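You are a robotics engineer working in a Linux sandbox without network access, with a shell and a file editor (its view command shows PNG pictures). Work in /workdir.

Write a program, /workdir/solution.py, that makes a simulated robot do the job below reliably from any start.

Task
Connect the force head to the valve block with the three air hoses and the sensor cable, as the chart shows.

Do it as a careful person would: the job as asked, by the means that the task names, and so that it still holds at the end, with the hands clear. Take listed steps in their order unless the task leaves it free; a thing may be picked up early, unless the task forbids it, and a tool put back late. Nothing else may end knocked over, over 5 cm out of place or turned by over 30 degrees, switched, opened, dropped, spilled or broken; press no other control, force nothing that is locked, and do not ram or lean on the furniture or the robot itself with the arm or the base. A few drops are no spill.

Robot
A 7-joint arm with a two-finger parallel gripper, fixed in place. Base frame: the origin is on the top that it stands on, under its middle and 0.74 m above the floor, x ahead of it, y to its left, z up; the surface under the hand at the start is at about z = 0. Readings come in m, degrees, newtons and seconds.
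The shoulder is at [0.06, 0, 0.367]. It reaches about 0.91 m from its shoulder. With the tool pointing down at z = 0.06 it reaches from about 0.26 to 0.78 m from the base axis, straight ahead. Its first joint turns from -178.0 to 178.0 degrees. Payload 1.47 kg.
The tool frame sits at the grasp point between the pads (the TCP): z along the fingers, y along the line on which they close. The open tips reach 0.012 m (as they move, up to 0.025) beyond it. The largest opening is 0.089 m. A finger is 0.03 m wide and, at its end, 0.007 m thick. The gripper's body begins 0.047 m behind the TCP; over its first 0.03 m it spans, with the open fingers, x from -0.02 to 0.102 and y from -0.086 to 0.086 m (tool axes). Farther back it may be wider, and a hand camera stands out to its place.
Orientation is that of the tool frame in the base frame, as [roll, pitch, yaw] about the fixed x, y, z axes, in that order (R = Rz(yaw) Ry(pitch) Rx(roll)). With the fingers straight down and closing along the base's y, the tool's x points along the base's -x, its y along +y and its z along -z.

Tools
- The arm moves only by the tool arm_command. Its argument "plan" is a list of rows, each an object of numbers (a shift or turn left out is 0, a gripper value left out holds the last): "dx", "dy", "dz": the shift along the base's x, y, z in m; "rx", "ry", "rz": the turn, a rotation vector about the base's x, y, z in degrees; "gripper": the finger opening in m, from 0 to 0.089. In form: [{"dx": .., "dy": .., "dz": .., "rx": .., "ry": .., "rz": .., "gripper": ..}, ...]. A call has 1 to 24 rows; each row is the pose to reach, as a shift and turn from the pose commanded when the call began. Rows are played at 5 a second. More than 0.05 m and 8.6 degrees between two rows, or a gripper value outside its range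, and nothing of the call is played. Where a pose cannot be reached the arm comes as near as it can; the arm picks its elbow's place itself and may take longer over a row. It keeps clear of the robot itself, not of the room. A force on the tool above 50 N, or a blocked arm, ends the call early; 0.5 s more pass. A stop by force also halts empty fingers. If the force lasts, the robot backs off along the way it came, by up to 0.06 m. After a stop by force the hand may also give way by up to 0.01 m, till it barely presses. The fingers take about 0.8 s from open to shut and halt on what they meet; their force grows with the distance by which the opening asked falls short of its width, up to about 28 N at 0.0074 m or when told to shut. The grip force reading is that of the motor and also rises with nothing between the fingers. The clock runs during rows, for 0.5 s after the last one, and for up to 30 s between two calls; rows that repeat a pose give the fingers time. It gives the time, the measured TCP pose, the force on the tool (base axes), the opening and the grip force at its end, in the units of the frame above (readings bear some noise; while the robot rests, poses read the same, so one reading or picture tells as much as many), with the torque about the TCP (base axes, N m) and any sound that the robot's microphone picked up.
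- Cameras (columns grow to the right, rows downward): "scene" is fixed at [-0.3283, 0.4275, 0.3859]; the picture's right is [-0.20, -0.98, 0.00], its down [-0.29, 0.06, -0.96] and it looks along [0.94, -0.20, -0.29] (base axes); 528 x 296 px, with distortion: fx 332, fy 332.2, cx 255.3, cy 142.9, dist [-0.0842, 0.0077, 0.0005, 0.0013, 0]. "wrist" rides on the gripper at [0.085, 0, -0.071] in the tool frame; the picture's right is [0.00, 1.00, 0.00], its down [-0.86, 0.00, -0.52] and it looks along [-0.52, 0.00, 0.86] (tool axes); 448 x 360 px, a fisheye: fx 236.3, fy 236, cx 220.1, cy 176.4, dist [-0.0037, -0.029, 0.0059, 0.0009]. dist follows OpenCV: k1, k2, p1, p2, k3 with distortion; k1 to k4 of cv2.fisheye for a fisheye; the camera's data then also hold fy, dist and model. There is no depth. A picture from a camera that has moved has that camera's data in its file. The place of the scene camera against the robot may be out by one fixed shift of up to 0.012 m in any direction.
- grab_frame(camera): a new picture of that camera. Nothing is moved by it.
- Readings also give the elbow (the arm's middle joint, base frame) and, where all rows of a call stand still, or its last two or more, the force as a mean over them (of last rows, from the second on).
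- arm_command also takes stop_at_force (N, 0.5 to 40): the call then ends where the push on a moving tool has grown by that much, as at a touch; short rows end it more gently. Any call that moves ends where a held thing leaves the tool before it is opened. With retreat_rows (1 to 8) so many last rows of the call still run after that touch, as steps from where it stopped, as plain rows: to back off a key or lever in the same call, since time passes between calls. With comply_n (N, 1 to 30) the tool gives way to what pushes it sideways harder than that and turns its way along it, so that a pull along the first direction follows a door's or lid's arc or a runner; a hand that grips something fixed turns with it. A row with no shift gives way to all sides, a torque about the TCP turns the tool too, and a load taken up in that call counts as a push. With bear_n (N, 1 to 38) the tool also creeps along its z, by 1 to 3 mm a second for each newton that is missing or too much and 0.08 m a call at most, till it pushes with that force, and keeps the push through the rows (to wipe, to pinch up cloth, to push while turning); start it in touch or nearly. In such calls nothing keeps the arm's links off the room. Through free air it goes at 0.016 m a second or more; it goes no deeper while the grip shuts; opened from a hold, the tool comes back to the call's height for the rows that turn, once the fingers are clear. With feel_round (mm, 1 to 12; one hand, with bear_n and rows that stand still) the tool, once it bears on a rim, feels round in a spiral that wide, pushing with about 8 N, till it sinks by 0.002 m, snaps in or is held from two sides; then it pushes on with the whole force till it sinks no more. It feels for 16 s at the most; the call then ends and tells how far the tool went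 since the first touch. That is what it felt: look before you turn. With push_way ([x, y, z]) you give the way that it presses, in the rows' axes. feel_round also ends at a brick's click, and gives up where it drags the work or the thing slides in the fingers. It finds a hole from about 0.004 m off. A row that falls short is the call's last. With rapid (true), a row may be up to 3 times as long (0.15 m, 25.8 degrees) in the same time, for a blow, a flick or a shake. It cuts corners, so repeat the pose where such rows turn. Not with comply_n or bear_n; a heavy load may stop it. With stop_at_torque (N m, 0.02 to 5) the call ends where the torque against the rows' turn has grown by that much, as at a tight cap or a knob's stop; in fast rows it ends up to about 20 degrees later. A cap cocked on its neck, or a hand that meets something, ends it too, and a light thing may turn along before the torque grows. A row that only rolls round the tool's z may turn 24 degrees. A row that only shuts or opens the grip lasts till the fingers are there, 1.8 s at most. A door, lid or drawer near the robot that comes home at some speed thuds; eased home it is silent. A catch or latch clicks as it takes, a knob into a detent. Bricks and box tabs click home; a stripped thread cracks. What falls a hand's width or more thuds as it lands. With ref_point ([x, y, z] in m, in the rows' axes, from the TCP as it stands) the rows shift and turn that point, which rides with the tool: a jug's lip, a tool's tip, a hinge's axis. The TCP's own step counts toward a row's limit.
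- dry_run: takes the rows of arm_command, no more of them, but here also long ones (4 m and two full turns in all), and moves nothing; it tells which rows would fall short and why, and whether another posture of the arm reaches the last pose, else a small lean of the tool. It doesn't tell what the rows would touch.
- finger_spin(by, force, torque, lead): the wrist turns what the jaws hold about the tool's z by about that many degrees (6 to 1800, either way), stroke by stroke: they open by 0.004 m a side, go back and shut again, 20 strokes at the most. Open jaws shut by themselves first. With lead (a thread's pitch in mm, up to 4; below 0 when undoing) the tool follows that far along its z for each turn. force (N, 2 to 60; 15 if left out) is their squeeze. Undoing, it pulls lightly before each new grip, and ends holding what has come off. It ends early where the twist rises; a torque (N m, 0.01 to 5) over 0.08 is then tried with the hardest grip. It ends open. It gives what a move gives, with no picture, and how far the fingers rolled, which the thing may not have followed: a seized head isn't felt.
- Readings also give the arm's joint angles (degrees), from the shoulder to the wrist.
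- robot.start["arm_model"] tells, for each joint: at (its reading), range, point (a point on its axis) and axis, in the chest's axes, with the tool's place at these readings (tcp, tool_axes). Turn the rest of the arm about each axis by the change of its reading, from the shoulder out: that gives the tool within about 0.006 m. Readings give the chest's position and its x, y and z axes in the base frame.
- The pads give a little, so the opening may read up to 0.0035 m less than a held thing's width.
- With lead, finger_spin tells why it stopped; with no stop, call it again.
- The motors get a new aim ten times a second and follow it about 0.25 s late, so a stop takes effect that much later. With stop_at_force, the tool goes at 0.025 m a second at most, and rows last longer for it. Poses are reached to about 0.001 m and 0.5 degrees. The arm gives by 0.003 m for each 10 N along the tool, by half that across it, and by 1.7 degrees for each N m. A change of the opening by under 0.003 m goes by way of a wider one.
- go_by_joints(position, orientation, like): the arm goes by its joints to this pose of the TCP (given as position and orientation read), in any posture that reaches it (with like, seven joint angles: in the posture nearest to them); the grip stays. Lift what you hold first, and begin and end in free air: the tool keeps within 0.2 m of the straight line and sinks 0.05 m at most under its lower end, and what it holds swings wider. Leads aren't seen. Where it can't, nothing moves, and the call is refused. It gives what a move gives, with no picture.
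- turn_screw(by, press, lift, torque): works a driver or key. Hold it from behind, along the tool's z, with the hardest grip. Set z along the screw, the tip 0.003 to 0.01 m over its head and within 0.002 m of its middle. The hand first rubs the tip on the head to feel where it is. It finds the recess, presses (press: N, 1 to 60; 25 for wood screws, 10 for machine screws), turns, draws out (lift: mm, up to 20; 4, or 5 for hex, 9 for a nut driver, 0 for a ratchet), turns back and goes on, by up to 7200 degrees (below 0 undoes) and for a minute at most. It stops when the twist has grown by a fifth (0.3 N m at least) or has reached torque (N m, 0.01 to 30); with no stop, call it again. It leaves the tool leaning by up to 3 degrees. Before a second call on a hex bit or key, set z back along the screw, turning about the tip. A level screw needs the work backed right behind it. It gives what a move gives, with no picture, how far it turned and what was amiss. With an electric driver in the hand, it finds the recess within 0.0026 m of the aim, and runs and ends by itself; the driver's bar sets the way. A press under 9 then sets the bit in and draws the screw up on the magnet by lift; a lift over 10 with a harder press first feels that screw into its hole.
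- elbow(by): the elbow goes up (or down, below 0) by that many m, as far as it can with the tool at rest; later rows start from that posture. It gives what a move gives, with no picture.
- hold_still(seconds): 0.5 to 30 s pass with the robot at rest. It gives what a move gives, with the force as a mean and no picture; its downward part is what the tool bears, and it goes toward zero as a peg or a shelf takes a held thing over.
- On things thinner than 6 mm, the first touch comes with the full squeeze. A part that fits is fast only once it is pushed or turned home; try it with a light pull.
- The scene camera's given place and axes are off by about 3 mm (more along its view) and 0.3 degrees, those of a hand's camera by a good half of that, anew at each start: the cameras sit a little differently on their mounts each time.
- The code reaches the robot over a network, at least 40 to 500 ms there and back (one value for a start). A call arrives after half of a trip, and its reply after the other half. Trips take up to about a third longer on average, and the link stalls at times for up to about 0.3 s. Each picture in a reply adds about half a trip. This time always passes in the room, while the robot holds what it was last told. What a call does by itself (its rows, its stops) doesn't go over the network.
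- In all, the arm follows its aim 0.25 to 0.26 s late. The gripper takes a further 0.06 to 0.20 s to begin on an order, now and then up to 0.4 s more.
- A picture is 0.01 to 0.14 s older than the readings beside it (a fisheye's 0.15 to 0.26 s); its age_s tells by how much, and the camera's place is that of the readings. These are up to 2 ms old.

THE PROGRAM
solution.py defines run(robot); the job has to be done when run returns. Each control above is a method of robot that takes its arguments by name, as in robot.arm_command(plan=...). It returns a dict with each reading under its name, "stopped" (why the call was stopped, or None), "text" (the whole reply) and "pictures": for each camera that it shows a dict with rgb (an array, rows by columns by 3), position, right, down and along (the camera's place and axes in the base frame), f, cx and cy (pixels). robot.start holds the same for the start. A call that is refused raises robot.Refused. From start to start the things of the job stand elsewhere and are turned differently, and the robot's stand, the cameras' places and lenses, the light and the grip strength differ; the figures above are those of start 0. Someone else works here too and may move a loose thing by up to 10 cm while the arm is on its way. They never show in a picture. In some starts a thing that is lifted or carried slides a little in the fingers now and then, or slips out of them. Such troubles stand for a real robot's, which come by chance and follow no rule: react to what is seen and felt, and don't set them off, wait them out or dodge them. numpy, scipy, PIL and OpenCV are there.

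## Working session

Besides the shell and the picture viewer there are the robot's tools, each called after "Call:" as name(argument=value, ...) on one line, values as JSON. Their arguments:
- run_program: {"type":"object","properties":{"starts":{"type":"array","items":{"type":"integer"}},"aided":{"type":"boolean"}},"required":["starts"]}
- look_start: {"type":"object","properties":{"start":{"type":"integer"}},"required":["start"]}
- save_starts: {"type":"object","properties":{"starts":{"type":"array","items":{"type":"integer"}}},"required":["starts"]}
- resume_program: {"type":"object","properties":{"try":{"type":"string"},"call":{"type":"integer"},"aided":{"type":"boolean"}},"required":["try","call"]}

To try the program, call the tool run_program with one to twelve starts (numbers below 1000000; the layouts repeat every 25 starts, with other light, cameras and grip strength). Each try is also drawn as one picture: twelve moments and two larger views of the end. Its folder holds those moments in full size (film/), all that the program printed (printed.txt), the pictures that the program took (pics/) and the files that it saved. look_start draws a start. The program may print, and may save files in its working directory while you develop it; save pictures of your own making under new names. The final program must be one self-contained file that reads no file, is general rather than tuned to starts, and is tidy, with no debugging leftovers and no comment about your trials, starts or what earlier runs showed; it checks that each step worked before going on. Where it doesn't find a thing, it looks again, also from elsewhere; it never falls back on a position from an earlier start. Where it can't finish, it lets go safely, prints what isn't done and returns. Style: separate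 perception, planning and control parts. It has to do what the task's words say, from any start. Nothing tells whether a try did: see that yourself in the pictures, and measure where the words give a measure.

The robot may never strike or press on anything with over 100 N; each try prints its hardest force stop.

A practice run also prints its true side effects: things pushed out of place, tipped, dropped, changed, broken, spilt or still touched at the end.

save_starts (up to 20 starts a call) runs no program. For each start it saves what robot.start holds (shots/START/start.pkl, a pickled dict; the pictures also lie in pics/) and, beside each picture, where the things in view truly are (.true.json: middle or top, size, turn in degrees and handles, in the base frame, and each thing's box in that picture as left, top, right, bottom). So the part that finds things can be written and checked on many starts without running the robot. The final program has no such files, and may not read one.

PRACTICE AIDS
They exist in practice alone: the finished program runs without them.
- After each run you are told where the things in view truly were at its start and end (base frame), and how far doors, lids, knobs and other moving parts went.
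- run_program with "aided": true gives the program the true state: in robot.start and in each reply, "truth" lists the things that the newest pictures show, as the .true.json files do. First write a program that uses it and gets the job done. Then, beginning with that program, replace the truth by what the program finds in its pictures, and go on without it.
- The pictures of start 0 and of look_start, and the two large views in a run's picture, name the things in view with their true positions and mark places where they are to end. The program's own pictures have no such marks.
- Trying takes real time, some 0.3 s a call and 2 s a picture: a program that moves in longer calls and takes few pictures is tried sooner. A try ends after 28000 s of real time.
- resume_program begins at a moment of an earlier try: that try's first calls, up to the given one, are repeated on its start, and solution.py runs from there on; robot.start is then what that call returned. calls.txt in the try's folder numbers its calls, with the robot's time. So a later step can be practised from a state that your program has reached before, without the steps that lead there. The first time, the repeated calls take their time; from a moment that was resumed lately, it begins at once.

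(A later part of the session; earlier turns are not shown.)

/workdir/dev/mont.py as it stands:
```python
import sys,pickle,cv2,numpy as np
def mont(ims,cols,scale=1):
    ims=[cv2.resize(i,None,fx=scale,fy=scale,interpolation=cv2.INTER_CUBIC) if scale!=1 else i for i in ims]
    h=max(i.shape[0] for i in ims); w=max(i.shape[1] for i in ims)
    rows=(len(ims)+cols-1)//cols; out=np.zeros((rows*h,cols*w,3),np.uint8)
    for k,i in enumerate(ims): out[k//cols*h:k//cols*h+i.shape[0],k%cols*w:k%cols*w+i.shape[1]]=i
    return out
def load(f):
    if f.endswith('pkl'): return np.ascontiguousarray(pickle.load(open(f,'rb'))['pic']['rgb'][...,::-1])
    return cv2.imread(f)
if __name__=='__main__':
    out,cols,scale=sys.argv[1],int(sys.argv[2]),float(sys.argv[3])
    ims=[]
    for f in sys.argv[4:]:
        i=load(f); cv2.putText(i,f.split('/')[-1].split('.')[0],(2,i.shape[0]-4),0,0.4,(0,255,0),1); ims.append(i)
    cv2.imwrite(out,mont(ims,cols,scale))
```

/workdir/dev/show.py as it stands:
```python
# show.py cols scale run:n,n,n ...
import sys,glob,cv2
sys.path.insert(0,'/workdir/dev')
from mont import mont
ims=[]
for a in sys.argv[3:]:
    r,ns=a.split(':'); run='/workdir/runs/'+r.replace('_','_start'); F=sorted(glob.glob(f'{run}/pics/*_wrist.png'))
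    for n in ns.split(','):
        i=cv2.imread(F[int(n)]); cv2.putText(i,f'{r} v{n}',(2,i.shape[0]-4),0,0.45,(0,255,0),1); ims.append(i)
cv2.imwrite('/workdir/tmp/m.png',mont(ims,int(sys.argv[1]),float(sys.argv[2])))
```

```bash
cd /workdir && cat src/30_planning.py
```

```text
# ============================================================================
# Planning
# ============================================================================

PARK = Pose(np.array([0.38, 0.28, 0.42]), -75.0)
SEARCH_POSES = [Pose(np.array([0.42, 0.30, 0.25]), -75.0, 20.0),
                Pose(np.array([0.38, 0.28, 0.28]), -45.0, 20.0),
                Pose(np.array([0.48, 0.28, 0.28]), -105.0, 15.0)]
# How far behind its tip a plug is gripped: by its body, or by its boot to push on the body from behind.
GRIP_STATION, BOOT_STATION = 0.035, BODY_END + FINGER_HALF_WIDTH + 0.003
RUN_INS = (0.0, -0.008, 0.01, 0.02, 0.03, 0.04, 0.05, 0.06)
LEANS, INSERT_LEANS = (0.0, 7.0, 14.0, 20.0), (-6.0, 24.0)
CARRY_HEIGHT, TRAVEL_HEIGHT = 0.11, 0.18
PLUG_OPENING, HOSE_OPENING = 0.024, 0.018
SAFE_OUT = TABLE_EDGE - 0.095
# A wide and a tight way for a lead to run from its socket: how far toward the other block, and how far out.
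ARCHES = (((0, 0.02), (0, 0.12), (0.04, 0.19), (0.13, 0.23)), ((0, 0.02), (0.01, 0.1), (0.05, 0.15), (0.13, 0.19)))


def aim(target, heading, tilt, distance, above=0.0):
    """The pose whose camera sees `target` at this distance, `above` degrees off its axis."""
    pose = Pose(np.zeros(3), heading, tilt)
    lean = np.radians(tilt + CAMERA_LEAN - above)
    sight = np.sin(lean) * direction(heading) - np.cos(lean) * UP
    return pose.at(target - distance * sight - pose.axes @ CAMERA_IN_TOOL)


def label_pose(block, attempt):
    return aim(block.centre, block.inward + (0, -8, 8)[attempt], 36, 0.19 - 0.01 * attempt, 8)


def calibration_poses(bench):
    near, far = bench.blocks
    return [aim(near.centre, near.inward - 42, 12, 0.25), label_pose(near, 0), label_pose(far, 0),
            aim(far.centre, far.inward + 42, 12, 0.25), Pose(bench.point(0, 0.08, 0.17), bench.inward)]


def chart_route(bench, attempt):
    """Poses that rise in front of the chart and then look down on it."""
    return [Pose(bench.point(0, 0.05, 0.42), bench.inward, 15),
            Pose(bench.point((0, -0.02, 0.02)[attempt], -0.08, 0.50 - 0.01 * attempt), bench.inward, 30)]


def table_poses(bench, side, attempt=0):
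    """Poses for looking at the table: this side of it, all of it, and the other side."""
    aside = (0.0, 0.04, -0.04)[attempt % 3]
    return [Pose(bench.point(u + aside * side, n + abs(aside), z), bench.inward)
            for u, n, z in ((0.16 * side, 0.17, 0.22), (0, 0.15, 0.30), (-0.16 * side, 0.17, 0.22))]


def inspection_poses(block):
    return [Pose(level(block.centre + out * block.outward + aside * block.right, 0.17), block.inward)
            for out, aside in ((0.04, 0.0), (0.08, 0.04), (0.08, -0.04))]


def ports_of(bench, wiring):
    return [Port(colour, side, block.socket(wiring[colour][k]), block.inward)
            for k, (side, block) in enumerate(zip((-1, 1), bench.blocks)) for colour in COLOURS]


def stretch(pose):
    """How far out from the shoulder's axis this pose takes the wrist."""
    return np.linalg.norm(level(pose.position - HAND_LENGTH * pose.axes[:, 2] - SHOULDER))


def within_reach(pose):
    """The pose, drawn in and turned as far as the arm's length and the wrist's range require."""
    bearing = heading_of(pose.position - SHOULDER)
    excess = max(stretch(pose) - WRIST_REACH + np.interp(pose.position[2], (0.1, 0.3), (0.0, 0.035)), 0)
    return replace(pose.shifted(-excess * direction(bearing)),
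                   heading=float(np.clip(pose.heading, bearing - 350, bearing - 5)))


def can_take(bench, pose, opening, margin=0.0):
    """Whether the hand can come straight down to this pose, with `margin` to spare around it."""
    wrist_turn = heading_of(pose.position - SHOULDER) - pose.heading
    if not (0.2 + margin < stretch(pose) < WRIST_REACH and 5 + 600 * margin < wrist_turn < 350 - 600 * margin):
        return False
    points = hand_points(opening) @ pose.axes.T + pose.position
    return all(box.distance(level(pose.position, box.low)) > 0.2
               or box.reaching_down().distance(points).min() > box.berth + margin for box in bench.obstacles)


@dataclass
class Grasp:
    """A grip at a place on the table, `station` behind the tip of a lead that runs along `facing`.

    The fingers land `run_in` nearer the tip and slide back along the table, which sweeps
    off any other lead that crosses there.
    """
    place: np.ndarray
    heading: float
    facing: float
    station: float
    run_in: float = 0.0

    @property
    def on_plug(self):
        return self.station < BOOT_END

    @property
    def opening(self):
        return PLUG_OPENING if self.on_plug else HOSE_OPENING

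    def pose(self):
        """The fingertips stand on the table.  For a plug that lies far out, the hand leans."""
        for tilt in LEANS if self.on_plug else LEANS[:1]:
            pose = Pose(np.zeros(3), self.heading, tilt)
            pose = pose.at(level(self.place, FINGER_HALF_WIDTH * np.sin(np.radians(tilt))) - pose.fingertips)
            if stretch(pose.shifted(max(self.run_in, 0) * direction(self.facing))) < WRIST_REACH - 0.01:
                break
        return pose

    @property
    def landing(self):
        return self.pose.shifted(self.run_in * direction(self.facing))

    def has_room(self, bench, margin=0.0):
        return bench.n(self.place) < TABLE_EDGE - 0.015 - margin and all(
            can_take(bench, pose, self.opening, margin) for pose in (self.pose, self.landing)[:1 + bool(self.run_in)])

    @property
    def effort(self):
        if self.on_plug:
            return self.pose.tilt / 100 + (0.15 + 6 * abs(self.run_in) if self.run_in else 0.0)
        twist = self.heading - self.facing
        return 1.0 + 6 * self.station + abs(twist) / 1800 + abs(wrap(2 * twist)) / 80


class Crowding:
    """Tells how much the other leads are in the way of grips on one lead."""

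    def __init__(self, table, colour):
        self.table, self.low, self.high = table, table.clutter(colour), table.clutter(colour, above=0.02)

    def _share(self, image, pose, nearest, farthest):
        offsets = np.array([(x, side * y, 0) for x in np.linspace(-0.018, 0.018, 15)
                            for y in np.arange(nearest, farthest + 0.001, 0.0015) for side in (-1, 1)])
        return self.table.read(image, level(pose.fingertips + turned(offsets, pose.heading), HOSE_RADIUS)).mean()

    def cost(self, grasp):
        """No lead may be under the fingertips, and no raised one between them or close beside them."""
        inner, outer = (PLUG_RADIUS if grasp.on_plug else HOSE_RADIUS) + 0.003, grasp.opening / 2 + FINGER_THICKNESS
        return (grasp.effort + 30 * self._share(self.low, grasp.landing, inner, outer)
                + 15 * self._share(self.high, grasp.landing, 0.0, outer)
                + 3 * self._share(self.high, grasp.landing, outer, outer + 0.015))


@dataclass
class Record:
    """What has been tried for one port: where grips failed, and where its plug was laid."""
    failed: list = field(default_factory=list)
    laid: list = field(default_factory=list)

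    @property
    def attempts(self):
        return len(self.failed) + len(self.laid)


@dataclass
class Sighting:
    """The loose end that belongs in a port, and the map in which it was found."""
    port: Port
    end: End
    table: TableMap


@dataclass
class Step:
    """One thing to do for a port: a grip, and where to lay the lead if it is a grip on its hose.

    `hardship` tells how much harder the other leads make it.
    """
    sighting: Sighting
    grasp: Grasp
    rest: Grasp = None
    plug_place: np.ndarray = None
    hardship: float = 0.0

    @property
    def port(self):
        return self.sighting.port


def natural_heading(port, heading):
    """The heading of a loose end, counted so that turning it to its port leaves no loop."""
    return wrap(heading, port.inward + 90 * port.side)


def sight(port, table):
    """The sighting of this port's loose end; None if the map does not show its lead."""
    ends = list(table.ends[port.colour])
    if anchor := table.bench.anchor(port):
        end = ends[0] if ends else table.end_from(anchor)
    else:
        if len(ends) == 1:
            ends.append(End(None, ends[0].hose[::-1]))
        elif not ends and (hose := table.find_hose(port.colour)) is not None:
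            ends = [End(None, hose), End(None, hose[::-1])]
        end = max(ends, key=lambda end: port.side * table.bench.u(end.hose[0]), default=None)
    return end and Sighting(port, end, table)


def plug_grasps(plug, port):
    heading = natural_heading(port, plug.heading)
    return [Grasp(level(plug.point(GRIP_STATION)), heading, heading, GRIP_STATION, run_in) for run_in in RUN_INS]


def hose_grasps(end, port, farthest):
    """Grips all along a hose, with the hand either way round, and square or a little askew."""
    for k in range(3, len(end.hose) - 2):
        facing = natural_heading(port, heading_of(end.hose[k - 2] - end.hose[k + 2]))
        if (station := end.station + k * TableMap.STEP) < farthest:
            for flip, skew in itertools.product((0, -180, 180), (0, -11, 11)):
                yield Grasp(level(end.hose[k]), facing + flip + skew, facing, station)


def seen_again(grasp, table, port):
    """The same grip as a closer view shows it; None if the lead has gone or there is no room."""
    grasps = []
    if grasp.on_plug:
        grasps = [seen for end in table.ends[port.colour] for seen in plug_grasps(end.plug, port)]
    elif found := table.hose_near(port.colour, grasp.place, grasp.heading):
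        point, heading = found
        facing = grasp.facing + wrap(2 * (heading - grasp.facing)) / 2
        grasps = [Grasp(level(point + shift * direction(facing)), heading + skew, facing, grasp.station + abs(shift))
                  for skew in (0, -6, 6, -12, 12) for shift in (0, -0.005, 0.005)]
    return min((seen for seen in grasps if np.linalg.norm(seen.place - grasp.place) < 0.06
                and abs(seen.facing - grasp.facing) < 40 and seen.has_room(table.bench, -0.003)),
               key=Crowding(table, port.colour).cost, default=None)


def free_layings(grasp, sighting, bend):
    """Ways to lay a lead with two loose ends: the grip's places, the plug's places, the turns, the costs.

    The hoses are stiff: the whole lead follows the hand, and pushes on the others.  So it is
    turned little, and must not be sent toward the table's edge.
    """
    port, bench = sighting.port, sighting.table.bench
    most = max(30, 120 * min(0.1 / grasp.station, 1) ** 2) // 15 * 15
    u, n, turns = (values.ravel() for values in np.meshgrid(
        np.arange(-0.345, 0.346, 0.015), np.arange(0.07, 0.251, 0.015), np.arange(-most, most + 1, 15)))
    plugs = bench.point(u[:, None], n[:, None])
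    places = plugs - (grasp.station - BODY_MIDDLE) * direction(grasp.facing + bend + turns)
    course = sighting.end.course[::-6]
    outermost = bench.n(places[:, None] + turned(course - grasp.place, 0.8 * turns[:, None])).max(1)
    slants = port.side * (grasp.facing + bend + turns - port.inward)
    costs = (np.abs(turns) / 200 + np.abs(slants - 75) / 400 + 3 * np.maximum((places - grasp.place) @ bench.outward, 0)
             + 30 * np.maximum(outermost - max(bench.n(course).max(), SAFE_OUT), 0))
    return places, plugs, turns, np.where((slants > 15) & (slants < 120), costs, np.inf)


def anchored_layings(grasp, port, anchor):
    """The same for a lead with one end in its port, which only stays in an easy arc from there."""
    bends, shapes = (values.ravel() for values in np.meshgrid(np.arange(66, 151, 3), np.geomspace(1.3, 6, 12)))
    shares = 1 - np.linspace(1, 0, 30) ** shapes[:, None]
    headings = port.inward + port.side * (180 - bends[:, None] * shares)
    places = level(anchor.hose_start) + direction(headings).mean(1) * (HOSE_LENGTH + BOOT_END - grasp.station - 0.01)
    plugs = places + (grasp.station - BODY_MIDDLE) * direction(headings[:, -1])
    span = plugs - level(anchor.hose_start)
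    costs = (6 * np.maximum(0.42 - np.linalg.norm(span, axis=1), 0)
             + 6 * np.maximum(-span @ direction(anchor.inward) - 0.11, 0))
    return places, plugs, headings[:, -1] - grasp.facing, costs


def relaying(grasp, sighting, record, ready):
    """The step that lays a lead, held by its hose, in the open; or None.

    With `ready`, the hand must then be able to take its plug.
    """
    port, table, bench = sighting.port, sighting.table, sighting.table.bench
    if anchor := bench.anchor(port):
        places, plugs, turns, costs = anchored_layings(grasp, port, anchor)
        plug_heading, margin = grasp.facing, 0.02
    else:
        bend = np.clip(wrap(heading_of(sighting.end.middle - grasp.place) - grasp.facing), -10, 10)
        places, plugs, turns, costs = free_layings(grasp, sighting, bend)
        plug_heading = grasp.facing + 1.5 * bend
        margin = min(0.015 + 0.15 * max(grasp.station - 0.1, 0) + 0.008 * len(record.laid), 0.04)
    clutter = table.clutter(port.colour, blur=0.014)
    costs = (costs + 12 * table.read(clutter, plugs) + 4 * table.read(clutter, places)
             + 4 * np.linalg.norm(places - grasp.place, axis=1)
             + 10 * np.maximum(np.linalg.norm(level(plugs - SHOULDER), axis=1) - WRIST_REACH, 0)
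             + sum(np.linalg.norm(plugs - spot, axis=1) < 0.03 for spot in record.failed + record.laid))
    in_the_open = (np.minimum(bench.n(places), bench.n(plugs)) > 0.06) & (bench.n(plugs) < TABLE_EDGE - 0.035)
    for k in sorted(np.flatnonzero(in_the_open & np.isfinite(costs)), key=costs.__getitem__):
        rest = Grasp(places[k], grasp.heading + turns[k], grasp.facing + turns[k], grasp.station)
        on_plug = Grasp(plugs[k], plug_heading + turns[k], plug_heading + turns[k], GRIP_STATION)
        if (on_plug.has_room(bench, margin) if ready else bench.n(plugs[k]) > 0.15) and rest.has_room(bench):
            return Step(sighting, grasp, rest, plugs[k])
    return None


def step_for(sighting, record):
    """The easiest step for a loose end; None if there is none."""
    port, end, table = sighting.port, sighting.end, sighting.table
    crowding, anchor = Crowding(table, port.colour), table.bench.anchor(port)

    def cost(grasp):
        return crowding.cost(grasp) + 2 * sum(np.linalg.norm(grasp.place - spot) < 0.02 for spot in record.failed)
    grasps = [*(plug_grasps(end.plug, port) if end.plug else []), *hose_grasps(end, port, 0.3 if anchor else 0.38)]
    if anchor and len(end.hose) < 30 and (from_anchor := table.end_from(anchor)):
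        grasps += hose_grasps(from_anchor, port, 0.3)
    grasps = [grasp for grasp in grasps if grasp.has_room(table.bench)]
    for ready, grasp in itertools.product((True, False), sorted(grasps, key=cost)[:12]):
        if step := Step(sighting, grasp) if grasp.on_plug else relaying(grasp, sighting, record, ready):
            return replace(step, hardship=cost(grasp) - min(other.effort for other in grasps))
    return None


def hindrance(step, other):
    """How much it would hinder the other step if this one came first."""
    port, table, bench = step.port, step.sighting.table, step.sighting.table.bench
    u = bench.u(port.mouth)
    corners = np.array([[bench.point(u - port.side * inward, n) for inward, n in arch] for arch in ARCHES])
    arches = np.linspace(corners[:, :-1], corners[:, 1:], 10)

    def under_arch(points, part=slice(None)):
        covered = arches[:, :, part].reshape(-1, 3)
        return np.linalg.norm(level(np.array(points)[:, None] - covered), axis=-1).min() < 0.03
    buried = under_arch([other.sighting.end.middle, other.grasp.place])
    if other.rest:
        buried = 1.5 * (buried or under_arch(other.sighting.end.course, slice(1)))
    shut_out = not other.grasp.has_room(Bench(bench.blocks, bench.filled | {port}))
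    crossed = under_arch(other.sighting.end.course) and abs(bench.u(other.port.mouth)) < abs(u)
    lifted = sum(table.lies_on(other.port.colour, port.colour, step.sighting.end.hose[:count]) for count in (18, 32))
    return max(buried, 1.6 * shut_out, 0.45 * crossed) * (0.3 if step.rest else 1.0) + 0.6 * lifted


def next_step(sightings, records, last_port):
    """The step to do next on one block; None if there is none.

    The block is filled from the inside outward, unless that would bury or lift another end,
    another lead is in the way, a lead lies near the table's edge or has just been laid ready.
    """
    steps = [step for sighting in sightings if (step := step_for(sighting, records[sighting.port]))]

    def cost(step):
        bench, record = step.sighting.table.bench, records[step.port]
        outermost = bench.n(step.sighting.end.middle if bench.anchor(step.port) else step.sighting.end.course).max()
        return (abs(bench.u(step.port.mouth)) + min(step.hardship, 1.5) + 0.3 * len(record.failed)
                + sum(hindrance(step, other) for other in steps if other is not step)
                - 12 * np.clip(outermost - SAFE_OUT - 0.03, 0, 0.06) - 0.5 * (step.port is last_port))
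    for step in steps: LOG('   option', step.port.colour, cost(step), step.hardship, [hindrance(step, o) for o in steps if o is not step], step.sighting.end.plug, step.grasp, step.rest)
    return min(steps, key=cost, default=None)


def out_front(bench, pose):
    return pose.shifted(max(0.055 - bench.n(pose.position), 0) * bench.outward)


def carry_route(bench, start, goal):
    """Poses that lift a lead and carry it, clear of the blocks, to above the goal."""
    start, goal = start.raised_to(CARRY_HEIGHT), goal.raised_to(CARRY_HEIGHT)
    return [start, out_front(bench, start), out_front(bench, goal)]


def is_buried(grasp, sighting):
    """Whether another lead lies on, or arches over, the stretch between a grip and its plug."""
    table, colour, end = sighting.table, sighting.port.colour, sighting.end
    hose = end.hose[:round((grasp.station - end.station) / TableMap.STEP) + 1]
    return (table.read(table.clutter(colour, above=0.02, blur=0.004), np.vstack([end.middle, hose])).max() > 0.2
            or any(table.lies_on(other, colour, hose) for other in COLOURS if other != colour))


def relay_route(bench, start, step, high):
    """Poses that carry a held hose to above its resting place.

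    The `high` way draws it up and back, out from under the other leads, and lays it on top
    of them.  Half of a lead with two loose ends stays on the table, and more if it is pushed
    backward, or it would curl up.
    """
    station, rest, anchor = step.grasp.station, step.rest, bench.anchor(step.port)
    behind = HOSE_LENGTH + BOOT_END - station
    pushed = max((step.grasp.place - rest.place) @ direction(step.grasp.facing), 0)
    height = max(min(0.03 + station, 0.3 if anchor else 0.025 + 0.5 * (behind - pushed)) * high, CARRY_HEIGHT)
    back = 0.5 * station if high and (anchor or is_buried(step.grasp, step.sighting)) else 0.0
    top = start.shifted(-back * direction(step.grasp.facing)).raised_to(height)
    beyond = rest.pose.shifted(0.2 * height * direction(rest.facing)).raised_to(height)
    corners = [start.raised_to(CARRY_HEIGHT), out_front(bench, top), out_front(bench, beyond),
               rest.pose.raised_to(CARRY_HEIGHT * 0.7)]
    route = [first.toward(second, share) for first, second in zip(corners, corners[1:]) for share in (0.25, 0.5, 0.75, 1)]
    if anchor:
        route = [on_leash(pose, anchor.hose_start, 0.86 * (behind - 0.01)) for pose in route]
    return [corners[0], *map(within_reach, route), rest.pose.shifted(0.02 * UP)]


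def on_leash(pose, post, length):
    """The pose, drawn in so that its fingertips are within this length of the post."""
    offset = pose.fingertips - post
    rise = min(offset[2], 0.55 * length)
    share = min(np.sqrt(length ** 2 - rise ** 2) / np.linalg.norm(level(offset)), 1)
    return pose.shifted(level(share * offset, rise) - offset)


def pose_at_port(port, tool, plug, gap):
    """The pose that holds the plug, as `tool` now does, `gap` in front of its socket."""
    tip_in_tool = (plug.tip - tool.position) @ tool.axes
    pose = Pose(np.zeros(3), tool.heading + wrap(port.inward - plug.heading, port.inward - tool.heading),
                float(np.clip(tool.tilt - plug.pitch, *INSERT_LEANS)))
    return pose.at(port.point(gap) - pose.axes @ tip_in_tool)


def fit_to_insert(plug, tool):
    """Whether a held plug sticks out far enough, and the hand can lean so as to hold it about level."""
    return ((plug.tip - tool.fingertips) @ plug.axis - FINGER_HALF_WIDTH > NOSE_END - 0.003
            and INSERT_LEANS[0] - 12 < tool.tilt - plug.pitch < INSERT_LEANS[1] + 12)


def search_offsets(port):
    """Shifts across a socket at which to try a plug, the likeliest first; its height is the least sure."""
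    shifts = [(0.0022 * i, 0.00125 * j) for i in (-1, 0, 1) for j in range(-6, 7) if (i + j) % 2 == 0]
    return [aside * direction(port.inward + 90) + up * UP
            for aside, up in sorted(shifts, key=lambda shift: np.hypot(1.5 * shift[0], shift[1]))]


def pose_round_plug(port, proud, station):
    """The pose whose fingers stand on either side of a plug that is this far proud of its socket."""
    return Pose(port.point(station - NOSE_END + proud) + (FINGER_REACH - PLUG_RADIUS) * UP, port.inward)


def carried(plug, tool, new_tool):
    """The held plug after the tool has gone from one pose to another."""
    turn = new_tool.axes @ tool.axes.T
    axis = turn @ plug.axis
    return Plug(plug.colour, new_tool.position + turn @ (plug.tip - tool.position),
                heading_of(axis), float(np.degrees(np.arcsin(axis[2]))))
```

```bash
cd /workdir && cat src/50_job.py
```

```text
class Job:
    """Surveys the bench, then connects one plug after another."""

    ATTEMPTS, ROUNDS = 8, 3

    def __init__(self, robot):
        self.robot = robot
        self.arm = Arm(robot)
        self.bench = None
        self.ports = []
        self.loose = set()
        self.taken_from = None

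    # ---- Survey ------------------------------------------------------------

    def survey(self):
        arm = self.arm
        arm.move(arm.pose.raised_to(PARK.position[2]), arm.pose.at(PARK.position), opening=WIDE_OPEN)
        arm.unfold(PARK)
        self.bench = self._measure_blocks()
        self.ports = ports_of(self.bench, self._read_wiring())

    def _measure_blocks(self):
        for pose in SEARCH_POSES:
            views = [self.arm.look(pose)]
            blocks = find_blocks(views[0])
            if blocks:
                views += [self.arm.look(pose) for pose in calibration_poses(Bench(blocks))]
                blocks, mount, rings = calibrate(views, blocks)
                if min(rings) >= 8:
                    self.arm.mount = mount
                    return Bench([Block(level(block.centre, SOCKET_HEIGHT), block.inward) for block in blocks])
        raise Trouble("the two blocks were not found")

    def _read_wiring(self):
        for attempt in range(3):
            labels = [read_labels(self.arm.look(label_pose(block, attempt)), block)
                      for block in self.bench.blocks]
            route = chart_route(self.bench, attempt)
            chart = read_chart(self.arm.look(*route))
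            self.arm.move(route[0])
            wiring = match_wiring(chart, labels) if chart and all(labels) else None
            if wiring:
                return wiring
        raise Trouble("the chart could not be read")

    # ---- One block ---------------------------------------------------------

    def fill_block(self, side):
        """Look at the table, do one step, and so on till this block's ports are filled."""
        records = {port: Record() for port in self.ports if port.side == side}
        fruitless, laid_ready = 0, None
        while ports := [port for port, record in records.items()
                        if port not in self.bench.filled and record.attempts < self.ATTEMPTS]:
            step = next_step(self._find_ends(ports, fruitless), records, laid_ready)
            if not step:
                if (fruitless := fruitless + 1) == 3:
                    return
                continue
            LOG('plan', step.port.colour, step.port.side, step.grasp, step.rest)
            worked = self._try(step.port, self._relay if step.rest else self._connect, step)
            if step.port in self.loose:
                self.inspect([step.port])
            laid_ready = step.port if worked and step.rest else None
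            if laid_ready:
                records[step.port].laid.append(step.plug_place)
            elif step.port not in self.bench.filled:
                records[step.port].failed.append(step.grasp.place)

    def _find_ends(self, ports, attempt):
        """Sightings of these ports' loose ends, from as many views as it takes."""
        sightings = {}
        for count, pose in enumerate(table_poses(self.bench, ports[0].side, attempt)):
            unsure = [port for port in ports if port not in sightings or (count < 2 and not sightings[port].end.plug)]
            if unsure:
                table = TableMap(self._look_from(pose), self.bench)
                for port in unsure:
                    sighting = sight(port, table)
                    if sighting and (sighting.end.plug or port not in sightings):
                        sightings[port] = sighting
        return list(sightings.values())

    def _look_from(self, pose):
        arm = self.arm
        view = arm.look(arm.pose.raised_to(max(arm.pose.position[2], TRAVEL_HEIGHT)), pose, opening=WIDE_OPEN)
        if pose.position[2] > TRAVEL_HEIGHT:
            arm.centre_elbow()
        return view

    def _try(self, port, action, *arguments):
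        """Do something for a port and let go afterward.  Returns whether it worked."""
        try:
            action(*arguments)
            return True
        except (Trouble, self.robot.Refused) as trouble:
            print(f"Trouble with {port}: {trouble}.")
            return False
        finally:
            self.let_go()

    # ---- Taking a lead -----------------------------------------------------

    def _aim_at(self, grasp, port):
        """Look from above a grip till the hand stands right over it.  Returns the grip as seen."""
        for _ in range(3):
            table = TableMap(self.arm.look(grasp.pose.raised_to(0.15), opening=grasp.opening), self.bench)
            before, grasp = grasp, seen_again(grasp, table, port)
            LOG('seen', grasp, grasp and Crowding(table, port.colour).cost(grasp), self.arm.reading['joint angles'])
            if not grasp:
                raise Trouble("it cannot be taken where it was seen")
            if np.linalg.norm(grasp.place - before.place) < 0.006 and abs(grasp.facing - before.facing) < 12:
                break
        return grasp

    def _come_down(self, grasp):
        """Set the open fingers on the table, astride the lead."""
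        arm, landing = self.arm, grasp.landing
        arm.move(landing.raised_to(CARRY_HEIGHT), landing.shifted(0.025 * UP))
        if not arm.creep(landing.shifted(0.005 * UP), force=5):
            arm.creep(landing.shifted(-0.004 * UP), force=3, row_shift=0.0015)
        height = arm.measured.position[2]
        LOG('down', (height - landing.position[2]) * 1000, landing.tilt, arm.force)
        if height > landing.position[2] + (0.004 if grasp.on_plug else 0.0025):
            raise Trouble("the fingers came down on something")
        if not grasp.run_in:
            arm.move(landing.raised_to(height + 0.0007), rest=1)
            return
        for lift in (0.0016, 0.003):
            arm.move(arm.pose.raised_to(height + lift), rest=1)
            if not arm.creep(grasp.pose.raised_to(height + lift), force=8):
                return
        raise Trouble("the fingers caught on something")

    def _close(self, least, most):
        width = self.arm.grip(0.0)
        LOG('grip', self.arm.measured.position, width)
        if not least < width < most:
            raise Trouble("the fingers did not close on it alone")

    def _take_plug(self, colour):
        """Close the fingers on the right part of the plug between them.  Returns it as held."""
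        arm = self.arm
        for _ in range(3):
            view, tool = arm.look(arm.pose), arm.measured
            ahead = direction(tool.heading)
            expected = Plug(colour, level(tool.fingertips, PLUG_RADIUS) + GRIP_STATION * ahead, tool.heading)
            plug = plug_between_fingers(view, expected, on_table=True)
            LOG('astride', (plug.tip - expected.tip) @ ahead * 1000, plug.pitch, plug.score)
            if plug.score < 0.05:
                plug = expected
            slide = (plug.middle - expected.middle) @ ahead
            if abs(slide) > 0.002 and can_take(self.bench, arm.pose.shifted(slide * ahead), PLUG_OPENING, -0.005):
                arm.creep(arm.pose.shifted(slide * ahead), force=8)
            if abs(slide) < 0.007:
                self._close(*PLUG_WIDTHS)
                self.taken_from = arm.pose
                held = Plug(colour, np.zeros(3), tool.heading, plug.pitch)
                return replace(held, tip=expected.middle + slide * ahead + BODY_MIDDLE * held.axis).resting()
        raise Trouble("the plug did not come to lie between the fingers")

    def _relay(self, step):
        """Take a hose, carry it to its resting place and lay it out, plug first."""
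        arm = self.arm
        self._come_down(self._aim_at(step.grasp, step.port))
        self._close(*HOSE_WIDTHS)
        self.taken_from = arm.pose
        for high in (True, False):
            caught = arm.creep(*relay_route(self.bench, arm.pose, step, high), force=8, row_shift=0.02)
            LOG('carried', high, caught, arm.pose, arm.force, arm.width, is_buried(step.grasp, step.sighting))
            if arm.width < HOSE_WIDTHS[0]:
                raise Trouble("the hose slipped out")
            if not caught:
                return self._set_down(step.rest.pose)
        raise Trouble("the hose caught on something")

    # ---- Plugging in -------------------------------------------------------

    def _connect(self, step):
        """Take a plug, carry it to its port, see and feel how it then sits in the fingers; put it in."""
        arm, port = self.arm, step.port
        self._come_down(self._aim_at(step.grasp, port))
        plug, tool = self._take_plug(port.colour), arm.measured
        ready = pose_at_port(port, tool, plug, 0.022).shifted(0.05 * UP)
        arm.move(*carry_route(self.bench, arm.pose, ready), row_shift=0.025)
        view = arm.look(ready)
        expected, tool = carried(plug, tool, arm.measured), arm.measured
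        plug = plug_between_fingers(view, expected, on_table=False)
        LOG('held', (plug.tip - expected.tip) * 1000, plug.pitch, plug.heading - expected.heading, plug.score, arm.width, arm.reading['joint angles'])
        if arm.width < PLUG_WIDTHS[0] or plug.score < 0.05:
            raise Trouble("the plug has slipped in the fingers")
        plug = plug_as_felt(plug, expected, view, self._shortfall(plug, tool, port))
        LOG('out', ((plug.tip - tool.fingertips) @ plug.axis - FINGER_HALF_WIDTH) * 1000)
        if not fit_to_insert(plug, tool):
            raise Trouble("the plug sits badly in the fingers")
        if not self._insert(plug, tool, port):
            self.loose.add(port)
        self.bench.filled.add(port)
        self.taken_from = None

    def _shortfall(self, plug, tool, port):
        """Touch the block above the socket with the held plug.  Returns how much later than expected it touched."""
        arm, inward = self.arm, direction(port.inward)
        start = pose_at_port(port, tool, plug, 0.008).shifted(0.017 * UP)
        if arm.creep(start, force=10) or not arm.creep(start.shifted(0.0235 * inward), force=4, row_shift=0.001):
            raise Trouble("the plug has slipped in the fingers")
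        touch = carried(plug, tool, arm.measured).tip
        LOG('short', (touch - port.mouth) @ inward * 1000, arm.force @ inward, arm.width)
        arm.move(arm.pose.shifted(-0.007 * inward))
        return (touch - port.mouth) @ inward

    def _insert(self, plug, tool, port):
        """Feel for the socket with the plug, held as by `tool`, and push it in.  Returns whether it latched."""
        arm, inward = self.arm, direction(port.inward)

        def depth():
            return (carried(plug, tool, arm.measured).tip - port.mouth) @ inward
        for offset in search_offsets(port):
            start = pose_at_port(port, tool, plug, 0.007).shifted(offset)
            if arm.creep(start, start, force=15):
                break
            arm.latched = False
            self._push(inward, FEEL_FORCE)
            LOG('felt', depth() * 1000, (carried(plug, tool, arm.measured).tip - port.mouth) * 1000)
            if depth() > 0.0045:
                self._push(inward, PUSH_FORCE)
                LOG('pushed', depth(), arm.latched, (carried(plug, tool, arm.measured).tip - port.mouth) * 1000, arm.pose.tilt)
            if arm.latched and self._bears_a_pull(inward):
                return True
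            if depth() > 0.007:
                if self._is_in_socket(port):
                    return False
                break
        raise Trouble("the plug did not go into its socket")

    def _push(self, way, force):
        """Push till the force is reached, and ease off."""
        if not self.arm.creep(self.arm.pose.shifted(0.055 * way), force=force, row_shift=0.0023):
            self.arm.move(self.arm.measured)

    def _bears_a_pull(self, inward):
        """Try a plug with a light pull, unless the hand pulls on it already."""
        arm = self.arm
        return (arm.force @ inward > 2.0
                or arm.creep(arm.pose.shifted(-0.018 * inward), force=PULL_FORCE, row_shift=0.001)) and arm.latched

    def _is_in_socket(self, port):
        """Whether the socket keeps the held plug from going sideways, as its rim would not."""
        arm = self.arm
        held = arm.creep(arm.pose.shifted(0.006 * direction(port.inward + 90)), force=5, row_shift=0.0008)
        LOG('note', 'in socket', held, arm.force)
        return held

    def _reseat(self, port, proud, station):
        """Take hold of a plug that is in its socket but not home, and push it on."""
        arm, pose = self.arm, pose_round_plug(port, proud, station)
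        arm.move(pose.raised_to(TRAVEL_HEIGHT), pose.raised_to(CARRY_HEIGHT), opening=PLUG_OPENING, rest=2)
        if arm.creep(pose, force=6):
            raise Trouble("the fingers came down on something")
        if arm.grip(0.0) < HOSE_WIDTHS[0]:
            raise Trouble("the fingers closed on nothing")
        arm.latched = False
        self._push(direction(port.inward), PUSH_FORCE)
        LOG('note', 'reseat', proud, station, arm.width, arm.latched)
        if arm.latched:
            self.loose.discard(port)

    # ---- Letting go --------------------------------------------------------

    def _set_down(self, pose):
        self.arm.creep(pose.shifted(0.004 * UP), force=4)
        self.taken_from = None

    def let_go(self):
        """Put back what the hand still holds, open it and lift it clear."""
        arm, origin = self.arm, self.taken_from
        if origin and arm.width > 0.001:
            clear = out_front(self.bench, arm.pose)
            if not arm.creep(clear, *carry_route(self.bench, clear, origin), origin.raised_to(CARRY_HEIGHT),
                             force=10, row_shift=0.02):
                self._set_down(origin)
        self.taken_from = None
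        if arm.pose.position[2] < 0.14:
            arm.grip(min(max(arm.width, PLUG_OPENING), WIDE_OPEN))
            try:
                arm.move(arm.pose.raised_to(0.16), row_shift=0.02)
            except Trouble:
                arm.creep(arm.pose.raised_to(0.16).shifted(0.03 * self.bench.outward), force=15)

    # ---- The whole job -----------------------------------------------------

    def _stand_offs(self, ports):
        """How far these ports' plugs stand proud; those that no view shows there are left out."""
        found = {}
        for side, block in zip((-1, 1), self.bench.blocks):
            for pose in inspection_poses(block):
                if unseen := [port for port in ports if port.side == side and port not in found]:
                    view = self._look_from(pose)
                    found.update({port: proud for port in unseen if (proud := stand_off(view, port)) is not None})
        return found

    def inspect(self, ports):
        """Look at these ports: push home the plugs that are loose or stand proud, and forget those that are gone.

        A plug that stays silent under all the pushes is taken to be home if it looks so.
        """
        for station in (GRIP_STATION, BOOT_STATION, BOOT_STATION, None):
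            found = self._stand_offs(ports)
            self.bench.filled -= set(ports) - set(found)
            self.loose &= self.bench.filled if station else self.bench.filled - set(ports)
            self.loose |= {port for port in found if found[port] > 0.0016}
            ports = [port for port in found if port in self.loose]
            for port in ports if station else []:
                self._try(port, self._reseat, port, found[port], station)

    def undone(self):
        return [port for port in self.ports if port not in self.bench.filled or port in self.loose]

    def connect_all(self):
        """All near ends go in first, so that no lead can be pushed off the table afterward."""
        stages = (lambda: self.fill_block(-1), lambda: self.fill_block(1), lambda: self.inspect(list(self.bench.filled)))
        overview = table_poses(self.bench, 0)[1]
        for _ in range(self.ROUNDS):
            for stage in stages:
                try:
                    stage()
                except (Trouble, self.robot.Refused) as trouble:
                    print(f"Trouble on the way: {trouble}.")
                    self.let_go()
                    self.arm.unfold(overview)
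            if not self.undone():
                break
        self.arm.move(self.arm.pose.raised_to(TRAVEL_HEIGHT), overview)


def run(robot):
    job = Job(robot)
    try:
        job.survey()
        job.connect_all()
    except (Trouble, robot.Refused) as trouble:
        print("Stopped:", trouble)
        job.let_go()
    if not job.ports:
        print("Not done: no lead is connected.")
    elif job.undone():
        print("Not done:", "; ".join(map(str, job.undone())))
    else:
        print("Done: all four leads are connected as the chart shows.")
```

```bash
cd /workdir && grep -n "" runs/035_start614/log.txt | sed -n '/t68[0-9]/,/t80[0-9]/p' | cut -c1-260 | head -80; python dev/show.py 3 1.3 035_614:55,56,57,58,59,60
```

```text
157:t683 v55    option yellow 1.92 0.65 [1.20] Plug([0.72 0.23 0.0075] h-9.2 s0.51) G(0.710 0.234 t14 h-9 st0.035 f-9 r60) None
158:t683 v55    option blue 1.77 0.52 [1.05] Plug([0.72 0.21 0.0075] h-23.4 s0.56) G(0.714 0.213 t7 h-23 st0.035 f-23 r50) None
159:t683 v55 plan blue 1 G(0.714 0.213 t7 h-23 st0.035 f-23 r50) None
160:t689 v56 seen G(0.715 0.213 t7 h-23 st0.035 f-23 r40) 0.46 [12.80 50.90 9.80 72.50 -14.90 52.90 -129.40]
161:t695 v56 down 0.16 7.00 [-0.30 -1.10 0.10]
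162:t700 v57 astride -17.04 0 1.16
163:t704 v58 astride -19.48 0 1.25
164:t708 v59 astride -22.04 0 1.35
165:t711 v59 !! Trouble with the blue lead's plug on the far block: the plug did not come to lie between the fingers.
166:t718 v60    option yellow 1.72 0.45 [1.20] Plug([0.67 0.26 0.0075] h-20.6 s0.51) G(0.663 0.263 t0 h-21 st0.035 f-21 r50) None
167:t718 v60    option blue 2.43 0.33 [1.60] Plug([0.67 0.23 0.0075] h-39.3 s0.60) G(0.662 0.240 t0 h-39 st0.035 f-39 r30) None
168:t718 v60 plan yellow 1 G(0.663 0.263 t0 h-21 st0.035 f-21 r50) None
169:t723 v61 seen G(0.663 0.263 t0 h-19 st0.035 f-19 r50) 0.45 [13.50 49.20 14.70 75.50 -13.20 56.90 -128.80]
170:t729 v61 down 0.20 0.0000 [-0.10 -0.60 0.50]
171:t734 v62 astride 0.37 0 0.58
172:t737 v62 grip [0.66 0.26 0.0266] 0.0147
173:t742 v63 held [-0.34 -0.88 0.85] 0 0.97 0.58 0.0147 [15.20 25.90 3.30 119.00 -2.50 35.10 -69.70]
174:t748 v63 short 0.35 -1.60 0.0147
175:t749 v63 out 20.92
176:t754 v63 felt 9.77 [0.32 -9.77 0.69]
177:t757 v63 pushed 0.0170 True [0.80 -16.99 0.65] -1.60
178:t765 v64    option blue 2.00 1.83 [] Plug([0.65 0.17 0.0075] h-27.4 s0.43) G(0.498 0.269 t0 h-65 st0.213 f-54 r0) G(0.536 0.281 t0 h-23 st0.213 f-12 r0)
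179:t765 v64 plan blue 1 G(0.498 0.269 t0 h-65 st0.213 f-54 r0) G(0.536 0.281 t0 h-23 st0.213 f-12 r0)
180:t769 v65 seen G(0.513 0.271 t0 h-38 st0.218 f-44 r0) 4.25 [18.40 23.30 13.50 118.40 -7.60 39.00 -78.90]
181:t772 v66 seen G(0.515 0.274 t0 h-29 st0.218 f-41 r0) 8.56 [15.40 25.90 16.10 114.70 -10.00 40.90 -104.50]
182:t779 v66 down 0.40 0.0000 [-0.20 -0.60 0.10]
183:t782 v66 grip [0.51 0.27 0.0264] 0.0070
184:t786 v66 carried True True 0.514 0.275 0.112 h-30 [-0.40 -3.00 -2.50] 0.0070 True
185:t792 v66 carried False False 0.536 0.281 0.045 h-23 [0.10 -0.50 0.0000] 0.0070 True
186:t800 v67    option blue 1.50 2.69 [] Plug([0.63 0.14 0.0075] h-51.0 s0.17) G(0.515 0.275 t0 h-44 st0.205 f-44 r0) G(0.550 0.284 t0 h-3 st0.205 f-3 r0)
```

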